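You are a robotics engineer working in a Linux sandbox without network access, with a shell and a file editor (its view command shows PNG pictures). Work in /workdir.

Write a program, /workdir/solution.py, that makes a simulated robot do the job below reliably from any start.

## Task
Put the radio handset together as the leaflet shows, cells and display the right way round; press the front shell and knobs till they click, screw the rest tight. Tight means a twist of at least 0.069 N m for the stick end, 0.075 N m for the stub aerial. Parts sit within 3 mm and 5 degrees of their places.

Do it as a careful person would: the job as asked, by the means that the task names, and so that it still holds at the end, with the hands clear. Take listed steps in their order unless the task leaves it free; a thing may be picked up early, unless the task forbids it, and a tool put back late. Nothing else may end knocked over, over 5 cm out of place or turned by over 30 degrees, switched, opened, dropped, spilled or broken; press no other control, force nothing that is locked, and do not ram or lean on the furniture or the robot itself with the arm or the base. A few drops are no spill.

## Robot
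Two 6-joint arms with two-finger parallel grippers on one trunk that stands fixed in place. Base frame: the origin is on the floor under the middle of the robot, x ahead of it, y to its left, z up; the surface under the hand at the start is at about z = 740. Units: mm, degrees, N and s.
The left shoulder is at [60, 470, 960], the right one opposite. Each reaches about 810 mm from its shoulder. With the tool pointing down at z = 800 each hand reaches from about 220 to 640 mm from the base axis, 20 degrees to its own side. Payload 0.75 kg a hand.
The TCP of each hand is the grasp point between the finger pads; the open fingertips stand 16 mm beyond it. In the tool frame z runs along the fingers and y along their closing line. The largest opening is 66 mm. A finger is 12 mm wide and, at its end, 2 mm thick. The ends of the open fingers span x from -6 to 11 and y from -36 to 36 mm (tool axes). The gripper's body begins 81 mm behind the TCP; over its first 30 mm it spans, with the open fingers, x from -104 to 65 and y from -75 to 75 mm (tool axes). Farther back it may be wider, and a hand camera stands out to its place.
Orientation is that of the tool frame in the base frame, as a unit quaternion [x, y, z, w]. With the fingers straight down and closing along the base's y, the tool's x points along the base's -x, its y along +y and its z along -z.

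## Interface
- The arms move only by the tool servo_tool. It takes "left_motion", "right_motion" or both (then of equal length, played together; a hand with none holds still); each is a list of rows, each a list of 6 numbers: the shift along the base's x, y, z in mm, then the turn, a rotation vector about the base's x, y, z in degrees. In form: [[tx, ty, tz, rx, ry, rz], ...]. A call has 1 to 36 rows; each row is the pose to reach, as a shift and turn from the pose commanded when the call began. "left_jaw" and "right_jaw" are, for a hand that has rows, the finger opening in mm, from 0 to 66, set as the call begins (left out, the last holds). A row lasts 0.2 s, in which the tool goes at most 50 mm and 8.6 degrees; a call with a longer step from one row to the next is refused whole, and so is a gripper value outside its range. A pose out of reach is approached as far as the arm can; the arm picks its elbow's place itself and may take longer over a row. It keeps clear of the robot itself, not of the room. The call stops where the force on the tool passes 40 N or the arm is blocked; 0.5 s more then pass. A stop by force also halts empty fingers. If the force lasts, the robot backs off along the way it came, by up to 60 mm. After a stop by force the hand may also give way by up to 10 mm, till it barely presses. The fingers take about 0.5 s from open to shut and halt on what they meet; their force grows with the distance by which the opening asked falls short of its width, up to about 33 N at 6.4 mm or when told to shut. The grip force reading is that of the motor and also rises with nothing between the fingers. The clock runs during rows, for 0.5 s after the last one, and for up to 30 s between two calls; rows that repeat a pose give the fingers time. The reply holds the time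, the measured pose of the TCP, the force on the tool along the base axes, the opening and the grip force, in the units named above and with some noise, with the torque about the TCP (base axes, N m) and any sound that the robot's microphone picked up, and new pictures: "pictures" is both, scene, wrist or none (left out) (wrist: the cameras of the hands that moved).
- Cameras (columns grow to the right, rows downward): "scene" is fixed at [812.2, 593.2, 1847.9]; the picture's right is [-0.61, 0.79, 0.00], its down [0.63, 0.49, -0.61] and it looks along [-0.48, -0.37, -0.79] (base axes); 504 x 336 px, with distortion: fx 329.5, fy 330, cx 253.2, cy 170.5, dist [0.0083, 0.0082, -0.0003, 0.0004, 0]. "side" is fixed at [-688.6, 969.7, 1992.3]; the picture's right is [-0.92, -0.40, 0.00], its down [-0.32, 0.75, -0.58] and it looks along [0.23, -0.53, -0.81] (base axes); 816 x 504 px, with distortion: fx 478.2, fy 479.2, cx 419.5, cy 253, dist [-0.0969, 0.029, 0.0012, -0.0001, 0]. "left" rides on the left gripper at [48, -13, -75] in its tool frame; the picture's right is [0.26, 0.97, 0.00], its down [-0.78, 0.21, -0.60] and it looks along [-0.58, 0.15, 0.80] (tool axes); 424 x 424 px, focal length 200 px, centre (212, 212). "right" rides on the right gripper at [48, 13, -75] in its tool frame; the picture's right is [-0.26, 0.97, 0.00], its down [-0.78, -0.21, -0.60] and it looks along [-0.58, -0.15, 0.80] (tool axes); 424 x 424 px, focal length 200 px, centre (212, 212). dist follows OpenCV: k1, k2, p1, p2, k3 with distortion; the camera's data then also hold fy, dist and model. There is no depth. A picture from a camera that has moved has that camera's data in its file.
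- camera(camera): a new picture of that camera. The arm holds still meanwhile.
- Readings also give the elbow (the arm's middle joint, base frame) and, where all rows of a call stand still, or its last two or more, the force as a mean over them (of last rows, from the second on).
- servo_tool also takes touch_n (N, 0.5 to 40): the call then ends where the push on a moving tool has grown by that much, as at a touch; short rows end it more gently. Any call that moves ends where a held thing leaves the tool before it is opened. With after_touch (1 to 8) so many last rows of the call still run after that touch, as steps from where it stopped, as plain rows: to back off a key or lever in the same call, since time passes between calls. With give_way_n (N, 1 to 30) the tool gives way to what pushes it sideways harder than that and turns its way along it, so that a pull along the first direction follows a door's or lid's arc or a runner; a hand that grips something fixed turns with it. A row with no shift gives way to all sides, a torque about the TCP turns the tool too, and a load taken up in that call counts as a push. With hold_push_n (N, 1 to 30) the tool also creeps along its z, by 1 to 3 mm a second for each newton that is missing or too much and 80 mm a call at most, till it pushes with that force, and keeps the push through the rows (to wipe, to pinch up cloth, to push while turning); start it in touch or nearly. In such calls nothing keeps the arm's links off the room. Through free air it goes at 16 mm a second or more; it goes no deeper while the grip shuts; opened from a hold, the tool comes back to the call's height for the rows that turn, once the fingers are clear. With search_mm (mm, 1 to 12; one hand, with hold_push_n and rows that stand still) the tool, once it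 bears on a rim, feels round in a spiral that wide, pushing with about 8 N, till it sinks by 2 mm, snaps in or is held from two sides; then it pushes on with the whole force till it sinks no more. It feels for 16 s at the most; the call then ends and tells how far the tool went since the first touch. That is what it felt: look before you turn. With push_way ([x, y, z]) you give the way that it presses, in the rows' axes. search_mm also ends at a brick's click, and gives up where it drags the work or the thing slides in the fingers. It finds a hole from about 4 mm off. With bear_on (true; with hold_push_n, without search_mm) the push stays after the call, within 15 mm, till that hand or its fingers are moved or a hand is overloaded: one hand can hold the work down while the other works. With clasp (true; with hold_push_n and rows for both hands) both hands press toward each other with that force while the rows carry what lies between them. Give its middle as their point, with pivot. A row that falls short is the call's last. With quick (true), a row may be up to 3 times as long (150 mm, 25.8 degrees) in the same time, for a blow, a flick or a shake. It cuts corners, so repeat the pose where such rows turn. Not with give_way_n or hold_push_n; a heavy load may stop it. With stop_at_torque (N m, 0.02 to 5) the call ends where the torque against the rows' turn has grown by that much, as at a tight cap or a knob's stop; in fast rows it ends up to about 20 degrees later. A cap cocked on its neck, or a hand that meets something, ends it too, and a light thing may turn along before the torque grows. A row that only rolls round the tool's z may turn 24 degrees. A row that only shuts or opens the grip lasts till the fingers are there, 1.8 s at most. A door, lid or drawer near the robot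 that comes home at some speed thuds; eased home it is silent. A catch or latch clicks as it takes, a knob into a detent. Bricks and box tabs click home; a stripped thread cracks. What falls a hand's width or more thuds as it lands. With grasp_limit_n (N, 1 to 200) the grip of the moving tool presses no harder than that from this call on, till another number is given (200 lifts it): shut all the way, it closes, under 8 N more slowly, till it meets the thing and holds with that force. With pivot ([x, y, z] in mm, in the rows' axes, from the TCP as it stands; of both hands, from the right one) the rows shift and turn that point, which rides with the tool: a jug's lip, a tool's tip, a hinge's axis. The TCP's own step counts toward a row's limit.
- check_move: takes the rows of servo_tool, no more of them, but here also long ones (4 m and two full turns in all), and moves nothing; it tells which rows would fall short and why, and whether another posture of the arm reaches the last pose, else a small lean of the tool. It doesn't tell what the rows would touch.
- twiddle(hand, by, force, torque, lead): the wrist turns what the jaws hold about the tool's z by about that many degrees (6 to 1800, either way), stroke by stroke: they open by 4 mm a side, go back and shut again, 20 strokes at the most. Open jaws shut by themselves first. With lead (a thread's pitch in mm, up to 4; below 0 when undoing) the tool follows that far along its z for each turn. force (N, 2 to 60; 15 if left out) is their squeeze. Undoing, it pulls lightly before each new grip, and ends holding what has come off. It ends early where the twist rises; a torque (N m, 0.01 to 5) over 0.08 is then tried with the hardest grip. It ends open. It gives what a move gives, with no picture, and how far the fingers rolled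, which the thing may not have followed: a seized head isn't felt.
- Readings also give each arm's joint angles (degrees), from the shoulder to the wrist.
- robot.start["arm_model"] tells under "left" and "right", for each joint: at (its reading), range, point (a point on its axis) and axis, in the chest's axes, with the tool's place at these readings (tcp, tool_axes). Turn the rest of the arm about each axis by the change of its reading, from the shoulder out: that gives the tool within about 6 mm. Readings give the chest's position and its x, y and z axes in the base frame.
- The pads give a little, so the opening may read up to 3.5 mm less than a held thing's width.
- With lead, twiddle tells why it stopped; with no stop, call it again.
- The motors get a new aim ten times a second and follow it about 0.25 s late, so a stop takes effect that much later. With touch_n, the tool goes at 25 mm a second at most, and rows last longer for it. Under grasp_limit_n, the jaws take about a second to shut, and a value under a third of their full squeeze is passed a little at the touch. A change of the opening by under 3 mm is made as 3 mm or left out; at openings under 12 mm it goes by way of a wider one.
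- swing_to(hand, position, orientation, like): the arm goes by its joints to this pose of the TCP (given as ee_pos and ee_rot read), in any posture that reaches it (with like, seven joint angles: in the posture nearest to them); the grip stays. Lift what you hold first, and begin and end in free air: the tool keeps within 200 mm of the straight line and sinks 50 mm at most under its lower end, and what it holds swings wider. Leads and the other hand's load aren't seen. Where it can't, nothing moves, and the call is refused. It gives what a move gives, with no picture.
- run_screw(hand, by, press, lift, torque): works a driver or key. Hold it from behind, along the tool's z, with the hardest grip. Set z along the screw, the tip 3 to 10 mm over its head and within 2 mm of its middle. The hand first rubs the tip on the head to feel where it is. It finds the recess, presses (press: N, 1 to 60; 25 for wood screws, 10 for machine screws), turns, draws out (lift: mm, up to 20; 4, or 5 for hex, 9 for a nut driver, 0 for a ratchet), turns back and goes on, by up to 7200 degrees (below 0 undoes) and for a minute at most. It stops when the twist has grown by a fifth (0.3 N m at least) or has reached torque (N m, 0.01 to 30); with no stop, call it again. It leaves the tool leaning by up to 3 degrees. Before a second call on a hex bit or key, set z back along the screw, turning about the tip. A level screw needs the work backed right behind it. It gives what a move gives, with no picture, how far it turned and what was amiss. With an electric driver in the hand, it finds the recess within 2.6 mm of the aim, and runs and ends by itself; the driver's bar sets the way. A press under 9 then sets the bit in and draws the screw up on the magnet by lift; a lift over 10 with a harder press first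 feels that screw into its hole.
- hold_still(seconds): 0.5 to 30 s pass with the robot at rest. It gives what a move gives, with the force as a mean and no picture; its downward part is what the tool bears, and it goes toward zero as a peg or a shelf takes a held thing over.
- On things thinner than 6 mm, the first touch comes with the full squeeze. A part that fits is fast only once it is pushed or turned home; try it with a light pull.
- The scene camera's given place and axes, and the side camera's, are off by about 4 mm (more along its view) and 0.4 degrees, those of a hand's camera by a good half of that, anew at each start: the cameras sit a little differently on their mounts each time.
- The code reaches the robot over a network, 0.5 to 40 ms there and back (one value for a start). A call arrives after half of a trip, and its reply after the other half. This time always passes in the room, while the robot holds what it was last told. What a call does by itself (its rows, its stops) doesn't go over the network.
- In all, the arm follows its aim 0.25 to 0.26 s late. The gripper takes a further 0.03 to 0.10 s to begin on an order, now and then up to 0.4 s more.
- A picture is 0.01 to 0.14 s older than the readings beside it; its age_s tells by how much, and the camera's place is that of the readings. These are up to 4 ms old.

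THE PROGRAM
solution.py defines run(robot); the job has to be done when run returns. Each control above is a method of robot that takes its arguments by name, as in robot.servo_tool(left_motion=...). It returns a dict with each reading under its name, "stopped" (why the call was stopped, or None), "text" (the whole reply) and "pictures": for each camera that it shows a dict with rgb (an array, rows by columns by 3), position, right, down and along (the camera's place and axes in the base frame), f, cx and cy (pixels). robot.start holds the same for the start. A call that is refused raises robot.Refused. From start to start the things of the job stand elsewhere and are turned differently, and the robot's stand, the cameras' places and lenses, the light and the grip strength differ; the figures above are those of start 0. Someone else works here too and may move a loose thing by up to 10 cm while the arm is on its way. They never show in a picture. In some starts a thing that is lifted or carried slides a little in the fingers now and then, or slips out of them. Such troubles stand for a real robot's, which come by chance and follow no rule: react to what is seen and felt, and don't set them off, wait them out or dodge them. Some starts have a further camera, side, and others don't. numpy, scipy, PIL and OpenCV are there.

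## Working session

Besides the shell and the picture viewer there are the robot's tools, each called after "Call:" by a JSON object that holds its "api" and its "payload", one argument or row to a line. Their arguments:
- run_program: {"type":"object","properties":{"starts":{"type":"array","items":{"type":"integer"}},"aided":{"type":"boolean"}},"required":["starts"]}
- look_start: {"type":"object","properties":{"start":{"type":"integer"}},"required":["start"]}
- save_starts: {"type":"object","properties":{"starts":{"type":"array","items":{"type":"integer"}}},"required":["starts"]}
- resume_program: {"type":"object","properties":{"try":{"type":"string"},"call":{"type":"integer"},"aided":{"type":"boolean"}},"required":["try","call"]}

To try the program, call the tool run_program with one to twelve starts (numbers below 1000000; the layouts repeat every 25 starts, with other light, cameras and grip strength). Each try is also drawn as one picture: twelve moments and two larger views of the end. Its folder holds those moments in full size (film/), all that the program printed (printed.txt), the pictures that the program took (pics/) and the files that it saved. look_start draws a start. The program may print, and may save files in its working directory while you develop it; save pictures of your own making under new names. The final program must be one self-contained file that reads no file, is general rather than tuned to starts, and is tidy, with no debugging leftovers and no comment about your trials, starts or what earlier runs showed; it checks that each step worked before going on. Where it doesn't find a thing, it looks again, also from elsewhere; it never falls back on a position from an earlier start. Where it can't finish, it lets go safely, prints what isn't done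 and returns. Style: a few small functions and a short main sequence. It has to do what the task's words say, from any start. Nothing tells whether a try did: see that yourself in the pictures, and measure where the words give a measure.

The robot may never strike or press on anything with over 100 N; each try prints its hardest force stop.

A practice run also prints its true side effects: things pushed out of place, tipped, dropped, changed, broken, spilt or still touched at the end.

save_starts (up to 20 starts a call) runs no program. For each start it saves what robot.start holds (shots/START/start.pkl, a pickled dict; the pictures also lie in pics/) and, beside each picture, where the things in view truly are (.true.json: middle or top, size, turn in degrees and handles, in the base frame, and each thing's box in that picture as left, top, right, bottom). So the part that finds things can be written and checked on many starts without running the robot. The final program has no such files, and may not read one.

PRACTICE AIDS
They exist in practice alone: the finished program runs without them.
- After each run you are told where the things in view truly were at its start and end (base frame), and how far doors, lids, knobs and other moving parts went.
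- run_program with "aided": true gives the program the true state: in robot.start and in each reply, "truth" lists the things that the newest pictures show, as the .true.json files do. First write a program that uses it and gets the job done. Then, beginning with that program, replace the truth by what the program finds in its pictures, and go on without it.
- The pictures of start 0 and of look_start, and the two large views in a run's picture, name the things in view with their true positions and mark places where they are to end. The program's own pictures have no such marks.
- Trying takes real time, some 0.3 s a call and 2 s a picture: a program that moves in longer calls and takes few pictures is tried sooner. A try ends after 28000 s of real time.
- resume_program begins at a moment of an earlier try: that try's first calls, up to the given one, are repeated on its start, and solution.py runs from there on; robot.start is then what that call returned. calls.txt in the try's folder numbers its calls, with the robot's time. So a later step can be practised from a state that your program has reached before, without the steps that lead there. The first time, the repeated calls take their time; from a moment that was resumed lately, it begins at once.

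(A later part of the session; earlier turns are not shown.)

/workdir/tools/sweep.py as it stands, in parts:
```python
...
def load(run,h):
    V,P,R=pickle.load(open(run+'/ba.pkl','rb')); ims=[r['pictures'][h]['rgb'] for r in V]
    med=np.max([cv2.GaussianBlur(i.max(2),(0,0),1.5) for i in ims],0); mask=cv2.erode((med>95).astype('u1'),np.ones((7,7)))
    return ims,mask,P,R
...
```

```bash
cd /workdir && ls -la . tools runs shots | head -120 && cat tools/dev.py
```

```text
.:
total 40
drwxr-xr-x  8 agent agent 4096 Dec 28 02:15 .
drwxr-xr-x 22 root  root  4096 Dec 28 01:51 ..
drwxr-xr-x  2 agent agent 4096 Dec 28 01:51 pics
drwxr-xr-x  8 agent agent 4096 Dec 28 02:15 runs
drwxr-xr-x 30 agent agent 4096 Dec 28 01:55 shots
-rw-r--r--  1 agent agent 2717 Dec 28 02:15 solution.py
drwxr-xr-x  3 agent agent 4096 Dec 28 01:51 start0
drwxr-xr-x  3 agent agent 4096 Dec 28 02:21 tools
drwxr-xr-x  2 agent agent 4096 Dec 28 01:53 v

runs:
total 32
drwxr-xr-x 8 agent agent 4096 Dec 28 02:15 .
drwxr-xr-x 8 agent agent 4096 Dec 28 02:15 ..
drwxr-xr-x 3 agent agent 4096 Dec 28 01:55 003_start2
drwxr-xr-x 4 agent agent 4096 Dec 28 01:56 004_start0
drwxr-xr-x 4 agent agent 4096 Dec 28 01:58 005_start0
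drwxr-xr-x 4 agent agent 4096 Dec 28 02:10 006_start2
drwxr-xr-x 4 agent agent 4096 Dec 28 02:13 007_start2
drwxr-xr-x 4 agent agent 4096 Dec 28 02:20 008_start23

shots:
total 120
drwxr-xr-x 30 agent agent 4096 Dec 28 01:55 .
drwxr-xr-x  8 agent agent 4096 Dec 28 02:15 ..
drwxr-xr-x  3 agent agent 4096 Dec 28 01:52 0
drwxr-xr-x  3 agent agent 4096 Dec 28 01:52 1
drwxr-xr-x  3 agent agent 4096 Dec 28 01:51 10
drwxr-xr-x  3 agent agent 4096 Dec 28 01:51 11
drwxr-xr-x  3 agent agent 4096 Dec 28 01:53 12
drwxr-xr-x  3 agent agent 4096 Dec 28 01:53 13
drwxr-xr-x  3 agent agent 4096 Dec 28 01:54 14
drwxr-xr-x  3 agent agent 4096 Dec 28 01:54 15
drwxr-xr-x  3 agent agent 4096 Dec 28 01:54 16
drwxr-xr-x  3 agent agent 4096 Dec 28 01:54 17
drwxr-xr-x  3 agent agent 4096 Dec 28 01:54 18
drwxr-xr-x  3 agent agent 4096 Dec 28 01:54 19
drwxr-xr-x  3 agent agent 4096 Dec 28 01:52 2
drwxr-xr-x  3 agent agent 4096 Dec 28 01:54 20
drwxr-xr-x  3 agent agent 4096 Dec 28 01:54 21
drwxr-xr-x  3 agent agent 4096 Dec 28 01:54 22
drwxr-xr-x  3 agent agent 4096 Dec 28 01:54 23
drwxr-xr-x  3 agent agent 4096 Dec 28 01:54 24
drwxr-xr-x  3 agent agent 4096 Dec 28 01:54 25
drwxr-xr-x  3 agent agent 4096 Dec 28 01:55 26
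drwxr-xr-x  3 agent agent 4096 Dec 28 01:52 3
drwxr-xr-x  3 agent agent 4096 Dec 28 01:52 4
drwxr-xr-x  3 agent agent 4096 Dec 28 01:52 5
drwxr-xr-x  3 agent agent 4096 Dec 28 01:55 50
drwxr-xr-x  3 agent agent 4096 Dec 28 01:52 6
drwxr-xr-x  3 agent agent 4096 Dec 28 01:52 7
drwxr-xr-x  3 agent agent 4096 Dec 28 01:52 8
drwxr-xr-x  3 agent agent 4096 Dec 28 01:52 9

tools:
total 84
drwxr-xr-x 3 agent agent 4096 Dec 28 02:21 .
drwxr-xr-x 8 agent agent 4096 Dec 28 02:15 ..
drwxr-xr-x 2 agent agent 4096 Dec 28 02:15 __pycache__
-rw-r--r-- 1 agent agent 4230 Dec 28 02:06 ba.py
-rw-r--r-- 1 agent agent 1839 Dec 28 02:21 cover.py
-rw-r--r-- 1 agent agent 6652 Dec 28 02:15 dev.py
-rw-r--r-- 1 agent agent 1906 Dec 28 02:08 fitk.py
-rw-r--r-- 1 agent agent 1115 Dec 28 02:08 fitk2.py
-rw-r--r-- 1 agent agent 1122 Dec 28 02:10 fitk3.py
-rw-r--r-- 1 agent agent  447 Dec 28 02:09 gauge.py
-rw-r--r-- 1 agent agent  391 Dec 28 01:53 lst.py
-rw-r--r-- 1 agent agent  694 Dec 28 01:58 mont.py
-rw-r--r-- 1 agent agent 1675 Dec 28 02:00 ortho.py
-rw-r--r-- 1 agent agent  762 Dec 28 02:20 show.py
-rw-r--r-- 1 agent agent  726 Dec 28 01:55 stat.py
-rw-r--r-- 1 agent agent  653 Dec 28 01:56 stat2.py
-rw-r--r-- 1 agent agent 1196 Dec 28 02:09 sweep.py
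-rw-r--r-- 1 agent agent 1143 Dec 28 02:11 sweep2.py
-rw-r--r-- 1 agent agent  277 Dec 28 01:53 up.py
import numpy as np, os, sys, time, pickle
from scipy.spatial.transform import Rotation as Rot
DOWN=np.diag([-1.,1,-1])
def rv(v): return Rot.from_rotvec(np.asarray(v,float),degrees=True).as_matrix()
def Rz(a): return rv([0,0,a])
def Ry(a): return rv([0,a,0])
def Rx(a): return rv([a,0,0])
SH={'left':np.array([60.,470,960]),'right':np.array([60.,-470,960])}
SG={'left':-1,'right':1}
L1,L2,L3,OFF=305.9,300.,199.8,11.31
def fk(h,q):
    s=SG[h]; q1,q2,_,q4,q5,q6,q7=q
    A=Rz(s*q1); e=SH[h]+A@Ry(q2+OFF)@[0,0,L1]; B=A@Ry(q2+q4); w=e+B@[0,0,L2]
    R=B@Rz(s*q5)@Ry(q6)@Rz(s*q7)
    return w+R@[0,0,L3],R
def ik(h,p,R):
    s=SG[h]; w=np.asarray(p)-R[:,2]*L3-SH[h]; d=np.linalg.norm(w)
    if d>604: return None
    az=np.degrees(np.arctan2(w[1],w[0])); pol=np.degrees(np.arccos(w[2]/d))
    a=np.degrees(np.arccos((L1**2+d*d-L2**2)/(2*L1*d))); b=np.degrees(np.arccos((L2**2+d*d-L1**2)/(2*L2*d)))
    q2=pol-a-OFF; q4=pol+b-q2
    M=(Rz(az)@Ry(q2+q4)).T@R
    q5,q6,q7=Rot.from_matrix(M).as_euler('ZYZ',degrees=True)
    return np.array([s*az,q2,0,q4,s*q5,q6,s*q7])
def tool(az,tilt,roll=0):
    """fingers lean by tilt towards azimuth az; roll 0: camera underneath"""
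    return Rz(az)@Ry(-tilt)@DOWN@Rz(roll)
def azim(h,p): return np.degrees(np.arctan2(p[1]-SH[h][1],p[0]-SH[h][0]))
class B:
    def __init__(s,robot): s.r=robot; s.last=robot.start; s.log=[]
    def pose(s,h): return np.array(s.last[h+'_ee_pos']),Rot.from_quat(s.last[h+'_ee_rot']).as_matrix()
    def go(s,h,p,R,pic=None,jaw=None,v=30,w=7,**k):
        q=ik(h,p,R)
        if q is None: print('NO IK',h,p); return
        p0,R0=s.pose(h); d=np.array(p)-p0; wv=Rot.from_matrix(R@R0.T).as_rotvec(degrees=True)
        n=int(max(1,np.ceil(np.linalg.norm(d)/v),np.ceil(np.linalg.norm(wv)/w)))
        rows=[[*map(float,d*(i+1)/n),*map(float,wv*(i+1)/n)] for i in range(n)]
        rows+=[rows[-1]]
        if pic: k['pictures']=pic
        if jaw is not None: k[h+'_jaw']=jaw
        s.last=s.r.servo_tool(**{h+'_motion':rows},**k)
        s.rep(h,p,R)
    def rep(s,h,p,R):
        p1,R1=s.pose(h)
        print(len(s.log)+1,h,np.round(p),'err',(p1-p).round(1),Rot.from_matrix(R1@R.T).as_rotvec(degrees=True).round(1),s.last[h+'_contact_force'],s.last[h+'_gripper_width'],s.last['stopped'])
        s.log.append(s.last)
    def swing(s,h,p,R,pic=False):
        q=ik(h,p,R)
        if q is None: print('NO IK',h,p); return
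        s.last=s.r.swing_to(hand=h,position=list(map(float,p)),orientation=list(map(float,Rot.from_matrix(R).as_quat())),like=list(map(float,q)))
        s.rep(h,p,R)
    def save(s): pickle.dump(s.log,open('log.pkl','wb'))
class C(B):
    """tracks the commanded pose"""
    def __init__(s,robot):
        B.__init__(s,robot); s.cmd={h:s.pose(h) for h in SH}
    def go(s,h,p,R,pic=None,jaw=None,v=30,w=7,still=1,quiet=False,**k):
        q=ik(h,p,R)
        if q is None: print('NO IK',h,p); return
        p0,R0=s.cmd[h]; d=np.array(p)-p0; wv=Rot.from_matrix(R@R0.T).as_rotvec(degrees=True)
        n=int(max(1,np.ceil(np.linalg.norm(d)/v),np.ceil(np.linalg.norm(wv)/w)))
        rows=[[*map(float,d*(i+1)/n),*map(float,wv*(i+1)/n)] for i in range(n)]
        rows+=[rows[-1]]*still
        if pic: k['pictures']=pic
        if jaw is not None: k[h+'_jaw']=jaw
        s.last=s.r.servo_tool(**{h+'_motion':rows},**k)
        s.cmd[h]=(np.array(p,float),R); s.last['cmd']=(h,np.array(p,float),R)
        if quiet: s.log.append(s.last)
        else: s.rep(h,p,R)
    def swing(s,h,p,R):
        B.swing(s,h,p,R); s.cmd[h]=(np.array(p,float),R); s.last['cmd']=(h,np.array(p,float),R)
def look_pose(h,target,dist,az,tilt,roll,row=110):
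    """tool pose that puts target at the picture's given row"""
    R=tool(az,tilt,roll); s=SG[h]
    along=np.array([-.58,-.15*s,.8]); down=np.array([-.78,-.21*s,-.6]); ray=along+down*(row-212)/200; ray/=np.linalg.norm(ray)
    return np.array(target)-R@(np.array([48,13*s,-75])+ray*dist),R
J6=[0,1,3,4,5,6]
def ikc(h,p,R,near=None):
    s=SG[h]; w=np.asarray(p)-R[:,2]*L3-SH[h]; d=min(np.linalg.norm(w),605.8)
    az=np.degrees(np.arctan2(w[1],w[0])); pol=np.degrees(np.arccos(w[2]/np.linalg.norm(w)))
    a=np.degrees(np.arccos((L1**2+d*d-L2**2)/(2*L1*d))); b=np.degrees(np.arccos((L2**2+d*d-L1**2)/(2*L2*d)))
    q2=pol-a-OFF; q4=pol+b-q2
    q5,q6,q7=Rot.from_matrix((Rz(az)@Ry(q2+q4)).T@R).as_euler('ZYZ',degrees=True)
    return np.array([s*az,q2,0,q4,s*q5,q6,s*q7])
class A:
    def __init__(s,robot,h,off,log):
        s.r=robot; s.h=h; s.off=np.insert(np.array(off,float),2,0); s.log=log; s.last=robot.start; s.qc=s.q()
        s.lo=np.array([-.2,.15,0,-.1,-.1,-.4,-.2]); s.hi=np.array([.2,2.3,0,.8,.1,.2,.2])
    def q(s): return ikc(s.h,s.last[s.h+'_ee_pos'],Rot.from_quat(s.last[s.h+'_ee_rot']).as_matrix())
    def pose(s): return fk(s.h,s.q()+s.off)
    def rec(s,r,tag=''):
        s.last=r; r['qc']=s.qc.copy(); r['hand']=s.h; r['tag']=tag; s.log.append(r); return r
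    def swing(s,p,R):
        q=ikc(s.h,p,R)-s.off; p,R=fk(s.h,q); s.qc=q
        s.rec(s.r.swing_to(hand=s.h,position=p.tolist(),orientation=Rot.from_matrix(R).as_quat().tolist(),like=q.tolist()),'swing')
    def cmd(s,qc,v=25,still=0,jaw=None,tag='',**k):
        p0,R0=fk(s.h,s.qc); p,R=fk(s.h,qc); d=p-p0; w=Rot.from_matrix(R@R0.T).as_rotvec(degrees=True)
        n=int(max(1,np.ceil(np.linalg.norm(d)/v),np.ceil(np.linalg.norm(w)/7)))
        rows=[(np.r_[d,w]*(i+1)/n).tolist() for i in range(n)]; rows+=rows[-1:]*still
        if jaw is not None: k[s.h+'_jaw']=jaw
        s.qc=qc.copy(); return s.rec(s.r.servo_tool(**{s.h+'_motion':rows},**k),tag)
    def go(s,p,R,n=1,tol=.4,verbose=False,**k):
        qt=ikc(s.h,p,R)-s.off
        for i in range(n):
            q0=s.q(); e=qt-q0
            if i and np.linalg.norm(s.pose()[0]-p)<tol: break
            qc=np.where(abs(e)<[.02,.02,1,.03,.06,.06,.1],s.qc,qt-np.where(e>0,s.lo,s.hi))
            s.cmd(qc,**k); q1=s.q(); g=q1-qc
            s.lo=np.where((q1-q0>.1)|(g<s.lo),g,s.lo); s.hi=np.where((q1-q0<-.1)|(g>s.hi),g,s.hi)
            if verbose: print('  ',i,(s.pose()[0]-p).round(2),(q1-qt)[J6].round(2),'lo',s.lo[J6].round(2),'hi',s.hi[J6].round(2))
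    def jaw(s,w,**k): return s.cmd(s.qc,jaw=w,still=3,**k)
    def pic(s,tag=''): return s.rec(s.r.camera(camera=s.h),tag)
    def st(s,t=''): print(t,s.pose()[0].round(1),'F',s.last[s.h+'_contact_force'],'T',s.last[s.h+'_wrist_torque'],'w',s.last[s.h+'_gripper_width'],s.last[s.h+'_gripper_force'],'e',(s.q()-s.qc)[J6].round(2),s.last['stopped'],s.last.get('sound',''))
L1,L2,L3,OFF=305.84,300.05,199.8,11.23
def okq(q): return q is not None and -100<q[1]<68 and q[3]>22 and abs(q[4])<170 and -100<q[5]<122 and abs(q[6])<171
```

```bash
cd /workdir && cat solution.py && cat tools/show.py tools/mont.py tools/lst.py && ls runs/008_start23 runs/008_start23/pics | head -30
```

```text
import sys; sys.path.insert(0,'/workdir/tools')
from dev import *
np.set_printoptions(linewidth=200,suppress=True,precision=2)
SURVEY=[(400,-400,930,0,0,0),(420,-250,930,0,0,-30),(390,-100,920,0,0,30),(520,-400,930,60,20,100),(520,-80,920,0,30,150),(600,-230,930,0,25,-150),(440,-130,900,-60,20,-100)]
def run(robot):
    log=[]; arms={h:A(robot,h,[0]*6,log) for h in SH}
    def park(h): arms[h].swing([300,-SG[h]*470,1000],DOWN)
    park('left')
    things={(t['name'],tuple(t['centre'])):t for t in robot.start['truth']}
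    for h in ('right','left'):
        a=arms[h]; s=SG[h]
        for x,y,z,daz,tilt,roll in SURVEY:
            p=np.array([x,y*s,z]); a.swing(p,tool(azim(h,p)+daz*s,tilt,roll*s)); r=a.cmd(a.qc,pictures='wrist',tag='survey')
            for t in r['truth']:
                if not any(k[0]==t['name'] and np.linalg.norm(np.subtract(k[1],t['centre']))<5 for k in things): things[t['name'],tuple(t['centre'])]=t
        park(h)
    if CLOSE:
      rng=np.random.default_rng(0)
      for h in ('right','left'):
        a=arms[h]; done=set()
        for (n,c),t in things.items():
            c=np.array(c)
            if (c[1]>0)!=(h=='left') or 'back' in n or n in done and n not in('stick end','toggle switch'): continue
            done.add(n); big='shell' in n
            for roll in (-150,-60,20,100)+((150,60,-20,-100) if big else ()):
                for k in range(300):
                    p,R=look_pose(h,c+(rng.uniform(-40,40,3)*[1,1,0] if big else 0),rng.uniform(95,125)+k*.3+30*big,azim(h,c)+rng.uniform(-20,20),rng.uniform(-5,35),roll+rng.uniform(-15,15),rng.uniform(110,220))
                    body=[p+R@[x,y,-81] for x in(-104,65) for y in(-75,75)]+[p+R@[0,y,16] for y in(-36,0,36)]
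                    if okq(ik(h,p,R)) and all(b[2]>max([775]+[u['foot_top_z'][1]+15 for u in things.values() if np.hypot(*(b-u['centre'])[:2])<55+max(u['size'][:2])/2]) for b in body) and max(b[0] for b in body)<max(u['centre'][0] for u in things.values())+40:
                        a.go(a.pose()[0]*[1,1,0]+[0,0,900],a.pose()[1]) if ik(h,a.pose()[0]*[1,1,0]+[0,0,900],a.pose()[1]) is not None else 0
                        a.swing(p+[0,0,50],R) ; a.go(p,R,still=1,pictures='wrist',tag=n); break
        a.go(a.pose()[0]+[0,0,50],a.pose()[1]); park(h)
      a=arms['right']; b=arms['left']
      b.swing([300,150,1020],tool(-60,20,0))
      for tilt,roll,az in [(0,0,60),(0,45,60),(0,90,60),(0,135,60),(0,165,60),(0,-45,60),(0,-90,60),(0,-135,60),(70,0,60),(70,90,60)]:
        a.swing([380,-70,950],tool(az,tilt,roll))
        for w in (66,14):
            a.jaw(w); r=b.cmd(b.qc,pictures='wrist',tag='gripper')
    pickle.dump((log,list(things.values())),open('log.pkl','wb'))
CLOSE=True
import sys,pickle,cv2,numpy as np
# show.py run tag cols scale [crop]
L=pickle.load(open(sys.argv[1]+'/log.pkl','rb')); L=L[0] if isinstance(L,tuple) else L
tags=sys.argv[2].split(','); cols=int(sys.argv[3]); s=float(sys.argv[4]); ims=[]
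for i,r in enumerate(L):
    if any(t in r['tag'] for t in tags) and r.get('pictures'):
        im=r['pictures'][r['hand']]['rgb'][...,::-1]
        if len(sys.argv)>5: x0,y0,x1,y1=map(int,sys.argv[5:9]); im=im[y0:y1,x0:x1]
        im=cv2.resize(im,None,fx=s,fy=s,interpolation=cv2.INTER_CUBIC if s>1 else cv2.INTER_AREA); cv2.putText(im,str(i),(2,12),0,.45,(0,255,255),1); ims.append(im)
while len(ims)%cols: ims.append(ims[0]*0)
cv2.imwrite('v/a.png',np.vstack([np.hstack(ims[i:i+cols]) for i in range(0,len(ims),cols)]))
import sys,cv2,numpy as np
# mont.py out cols scale files...   (suffix :r rotates 180)
a=sys.argv; cols=int(a[2]); s=float(a[3]); ims=[]
for f in a[4:]:
    r=f.endswith(':r'); f=f[:-2] if r else f
    im=cv2.imread(f); im=im[::-1,::-1] if r else im
    im=cv2.resize(im,None,fx=s,fy=s,interpolation=cv2.INTER_CUBIC if s>1 else cv2.INTER_AREA)
    cv2.putText(im,f.split('/')[-1][:-4],(2,12),0,.45,(0,255,255),1); ims.append(im)
H=max(i.shape[0] for i in ims);W=max(i.shape[1] for i in ims)
ims=[cv2.copyMakeBorder(i,0,H-i.shape[0],0,W-i.shape[1],0) for i in ims]
while len(ims)%cols: ims.append(ims[0]*0)
cv2.imwrite(a[1],np.vstack([np.hstack(ims[i:i+cols]) for i in range(0,len(ims),cols)]))
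import json,sys,glob,pickle
for s in sys.argv[1:]:
    seen={}
    for f in sorted(glob.glob(f'shots/{s}/pics/*.true.json')):
        for t in json.load(open(f))['things']:
            seen[(t['name'],tuple(t.get('centre',t.get('top',[0]))))]=t
    print('==',s)
    print('; '.join(f"{t['name'][:9]} {list(map(int,k[1]))} y{t['yaw']:.0f} t{t.get('tilt')}" for k,t in sorted(seen.items())))
runs/008_start23:
calls.txt
film
film.png
log.pkl
pics
printed.txt
solution.py

runs/008_start23/pics:
000_left.json
000_left.png
000_right.json
000_right.png
000_scene.json
000_scene.png
000_side.json
000_side.png
003_right.json
003_right.png
006_right.json
006_right.png
008_right.json
008_right.png
010_right.json
010_right.png
013_right.json
013_right.png
016_right.json
016_right.png
```

View /workdir/start0/pics/000_scene.png

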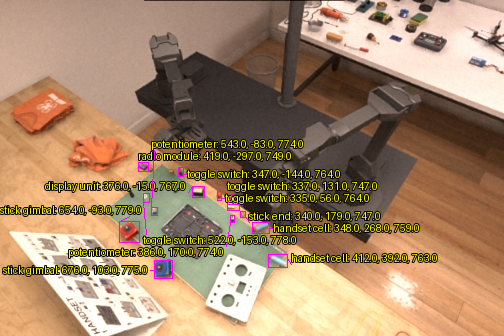

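```bash
cd /workdir && python tools/show.py runs/008_start23 survey 4 1.0 && cp v/a.png v/b.png && cat shots/2/pics/000_scene.true.json | head -c 3000; python - <<'E'
import pickle
L,T=pickle.load(open('runs/008_start23/log.pkl','rb'))
for t in T: print(t)
print(L[3]['text'])
E
```

```text
{"time_s": 0.0, "things": [{"name": "handset cell", "centre": [383.0, 492.0, 749.0], "size": [65.0, 18.0, 18.0], "yaw": -31.0, "tilt": 172, "foot_top_z": [739.0, 759.0], "box": [172, 232, 191, 238]}, {"name": "handset cell", "centre": [316.0, 293.0, 763.0], "size": [65.0, 18.0, 18.0], "yaw": -126.0, "tilt": 0, "foot_top_z": [754.0, 772.0], "box": [171, 199, 179, 211]}, {"name": "radio module", "centre": [316.0, -56.0, 763.0], "size": [32.0, 24.0, 19.0], "yaw": -101.0, "tilt": 0, "foot_top_z": [754.0, 773.0], "box": [140, 171, 146, 178]}, {"name": "display unit", "centre": [534.0, -277.0, 754.0], "size": [40.0, 28.0, 27.0], "yaw": 161.0, "tilt": 90, "foot_top_z": [740.0, 768.0], "box": [75, 166, 86, 175]}, {"name": "toggle switch", "centre": [334.0, 142.0, 778.0], "size": [14.0, 14.0, 47.0], "yaw": 81.0, "tilt": 0, "foot_top_z": [754.0, 801.0], "box": [154, 183, 158, 194]}, {"name": "toggle switch", "centre": [282.0, 6.0, 764.0], "size": [14.0, 14.0, 47.0], "yaw": 135.0, "tilt": 0, "foot_top_z": [740.0, 787.0], "box": [154, 172, 158, 183]}, {"name": "toggle switch", "centre": [419.0, -75.0, 778.0], "size": [14.0, 14.0, 47.0], "yaw": -21.0, "tilt": 0, "foot_top_z": [754.0, 801.0], "box": [117, 170, 121, 181]}, {"name": "toggle switch", "centre": [496.0, -149.0, 778.0], "size": [14.0, 14.0, 47.0], "yaw": 176.0, "tilt": 0, "foot_top_z": [754.0, 801.0], "box": [94, 169, 98, 180]}, {"name": "potentiometer", "centre": [427.0, 208.0, 774.0], "size": [14.0, 14.0, 39.0], "yaw": 94.0, "tilt": 0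, "foot_top_z": [754.0, 793.0], "box": [137, 196, 142, 207]}, {"name": "stick gimbal", "centre": [551.0, -130.0, 779.0], "size": [50.0, 50.0, 49.0], "yaw": 52.0, "tilt": 0, "foot_top_z": [754.0, 803.0], "box": [76, 172, 93, 185]}, {"name": "potentiometer", "centre": [391.0, -294.0, 760.0], "size": [14.0, 14.0, 39.0], "yaw": 147.0, "tilt": 0, "foot_top_z": [740.0, 779.0], "box": [108, 158, 112, 166]}, {"name": "stick gimbal", "centre": [603.0, 54.0, 779.0], "size": [50.0, 50.0, 49.0], "yaw": 85.0, "tilt": 0, "foot_top_z": [754.0, 803.0], "box": [75, 190, 91, 205]}, {"name": "stick end", "centre": [293.0, 51.0, 749.0], "size": [14.0, 14.0, 18.0], "yaw": 166.0, "tilt": 180, "foot_top_z": [740.0, 758.0]}, {"name": "stick end", "centre": [369.0, 346.0, 761.0], "size": [14.0, 14.0, 18.0], "yaw": 20.0, "tilt": 90, "foot_top_z": [754.0, 768.0], "box": [164, 212, 171, 217]}, {"name": "handset front shell", "centre": [537.0, 335.0, 773.0], "size": [180.0, 140.0, 38.0], "yaw": 103.0, "tilt": 0, "foot_top_z": [754.0, 792.0], "box": [92, 207, 153, 244]}, {"name": "stub aerial", "centre": [495.0, -210.0, 794.0], "size": [15.0, 15.0, 81.0], "yaw": -90.0, "tilt": 0, "foot_top_z": [754.0, 835.0], "box": [90, 157, 95, 175]}]}{'name': 'handset cell', 'centre': [387.0, 339.0, 749.0], 'size': [65.0, 18.0, 18.0], 'yaw': -5.0, 'tilt': 90, 'foot_top_z': [740.0, 758.0]}
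{'name': 'handset cell', 'centre': [303.0, 200.0, 761.0], 'size': [65.0, 18.0, 18.0], 'yaw': 178.0, 'tilt': 23, 'foot_top_z': [740.0, 782.0]}
{'name': 'radio module', 'centre': [455.0, -301.0, 763.0], 'size': [32.0, 24.0, 19.0], 'yaw': -89.0, 'tilt': 0, 'foot_top_z': [754.0, 773.0]}
{'name': 'display unit', 'centre': [495.0, -175.0, 767.0], 'size': [40.0, 28.0, 27.0], 'yaw': 90.0, 'tilt': 0, 'foot_top_z': [754.0, 781.0]}
{'name': 'toggle switch', 'centre': [341.0, -381.0, 764.0], 'size': [14.0, 14.0, 47.0], 'yaw': 28.0, 'tilt': 0, 'foot_top_z': [740.0, 787.0]}
{'name': 'toggle switch', 'centre': [389.0, -260.0, 778.0], 'size': [14.0, 14.0, 47.0], 'yaw': -177.0, 'tilt': 0, 'foot_top_z': [754.0, 801.0]}
{'name': 'toggle switch', 'centre': [438.0, -140.0, 778.0], 'size': [14.0, 14.0, 47.0], 'yaw': -126.0, 'tilt': 0, 'foot_top_z': [754.0, 801.0]}
{'name': 'toggle switch', 'centre': [525.0, -400.0, 764.0], 'size': [14.0, 14.0, 47.0], 'yaw': -80.0, 'tilt': 0, 'foot_top_z': [740.0, 787.0]}
{'name': 'potentiometer', 'centre': [400.0, -377.0, 760.0], 'size': [14.0, 14.0, 39.0], 'yaw': 105.0, 'tilt': 0, 'foot_top_z': [740.0, 779.0]}
{'name': 'stick gimbal', 'centre': [579.0, -304.0, 779.0], 'size': [50.0, 50.0, 49.0], 'yaw': -74.0, 'tilt': 0, 'foot_top_z': [754.0, 803.0]}
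{'name': 'potentiometer', 'centre': [404.0, -142.0, 774.0], 'size': [14.0, 14.0, 39.0], 'yaw': 94.0, 'tilt': 0, 'foot_top_z': [754.0, 793.0]}
{'name': 'stick gimbal', 'centre': [634.0, -144.0, 772.0], 'size': [50.0, 50.0, 49.0], 'yaw': 84.0, 'tilt': 18, 'foot_top_z': [740.0, 804.0]}
{'name': 'trim knob', 'centre': [360.0, -259.0, 761.0], 'size': [16.0, 16.0, 14.0], 'yaw': -90.0, 'tilt': 0, 'foot_top_z': [754.0, 768.0]}
{'name': 'stick end', 'centre': [400.0, 200.0, 761.0], 'size': [14.0, 14.0, 18.0], 'yaw': 36.0, 'tilt': 90, 'foot_top_z': [754.0, 768.0]}
{'name': 'trim knob', 'centre': [360.0, -306.0, 761.0], 'size': [16.0, 16.0, 14.0], 'yaw': -90.0, 'tilt': 0, 'foot_top_z': [754.0, 768.0]}
{'name': 'stick end', 'centre': [512.0, -274.0, 761.0], 'size': [14.0, 14.0, 18.0], 'yaw': -53.0, 'tilt': 90, 'foot_top_z': [754.0, 768.0]}
{'name': 'handset front shell', 'centre': [522.0, 268.0, 773.0], 'size': [180.0, 140.0, 38.0], 'yaw': 102.0, 'tilt': 0, 'foot_top_z': [754.0, 792.0]}
{'name': 'stub aerial', 'centre': [495.0, -310.0, 794.0], 'size': [15.0, 15.0, 81.0], 'yaw': -90.0, 'tilt': 0, 'foot_top_z': [754.0, 835.0]}
time_s: 5.2
left_ee_pos: [300.2, 469.6, 994.2]
left_ee_rot: [0.001, 1.0, 0.0, -0.015]
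left_contact_force: [2.3, -0.1, 0.6]
left_wrist_torque: [-0.02, 0.12, -0.02]
left_gripper_width: 65.9
left_gripper_force: 0.0
left_joint angles: [0.2, -19.8, 0.0, 123.0, 0.0, 78.6, 0.0]
left_elbow: [13.8, 470.2, 1262.0]
right_ee_pos: [417.4, -253.9, 925.3]
right_ee_rot: [-0.507, 0.862, 0.0, -0.005]
right_contact_force: [-3.8, -1.3, 0.3]
right_wrist_torque: [0.03, -0.08, 0.04]
right_gripper_width: 65.9
right_gripper_force: 0.0
right_joint angles: [31.2, 15.9, 0.0, 95.0, -0.1, 69.7, -29.8]
right_elbow: [179.1, -398.0, 1232.0]
chest position: [0.0, 0.0, 959.8]
chest axes: [[1.0, 0.0, 0.0], [0.0, 1.0, 0.0], [0.0, 0.0, 1.0]]
```

View /workdir/v/b.png

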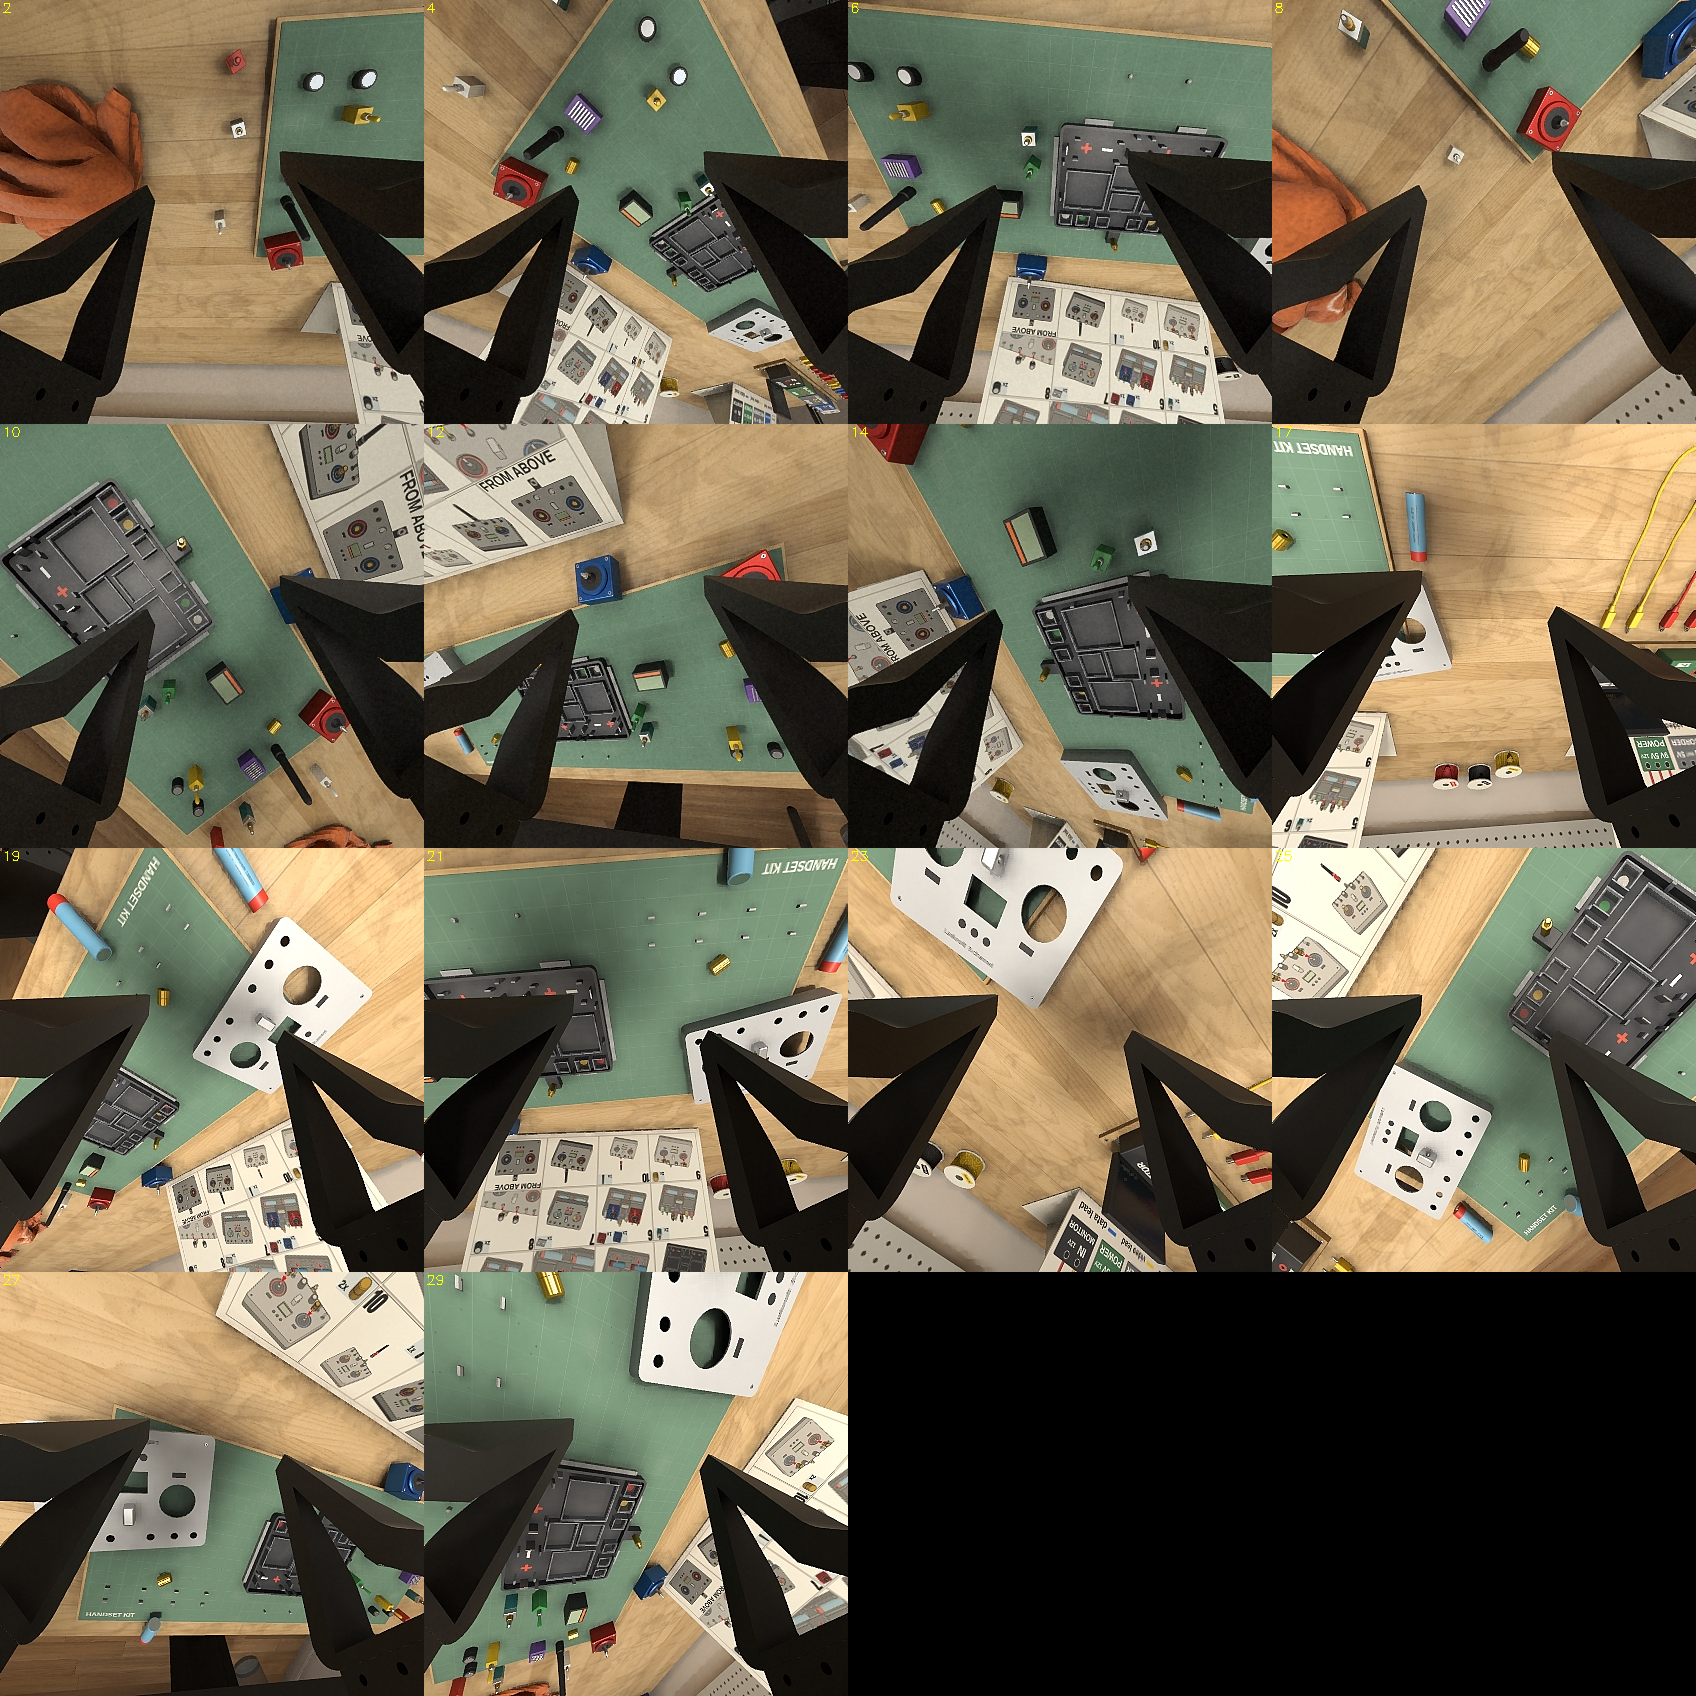

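```bash
cd /workdir && python - <<'E'
import pickle,cv2,numpy as np,sys
sys.path.insert(0,'tools')
L,T=pickle.load(open('runs/008_start23/log.pkl','rb'))
ims=[]
for i,r in enumerate(L):
    if r.get('pictures') and r['tag'] not in('survey','gripper') and 'shell' not in r['tag']:
        P=r['pictures'][r['hand']]; R=np.array([P['right'],P['down'],P['along']]); best=None
        for t in T:
            if t['name']==r['tag']:
                c=R@(np.array(t['centre'])-P['position']); u=c[:2]/c[2]*P['f']+212
                d=np.linalg.norm(c)
                if best is None or d<best[0]: best=(d,u)
        u=np.clip(best[1],60,364).astype(int)
        im=P['rgb'][u[1]-60:u[1]+60,u[0]-60:u[0]+60,::-1]
        im=cv2.resize(im,None,fx=1.75,fy=1.75,interpolation=cv2.INTER_CUBIC); cv2.putText(im,str(i),(2,12),0,.45,(0,255,255),1); ims.append(im)
cols=8
while len(ims)%cols: ims.append(ims[0]*0)
cv2.imwrite('v/a.png',np.vstack([np.hstack(ims[i:i+cols]) for i in range(0,len(ims),cols)]))
print(len(ims))
E
```

```text
56
```

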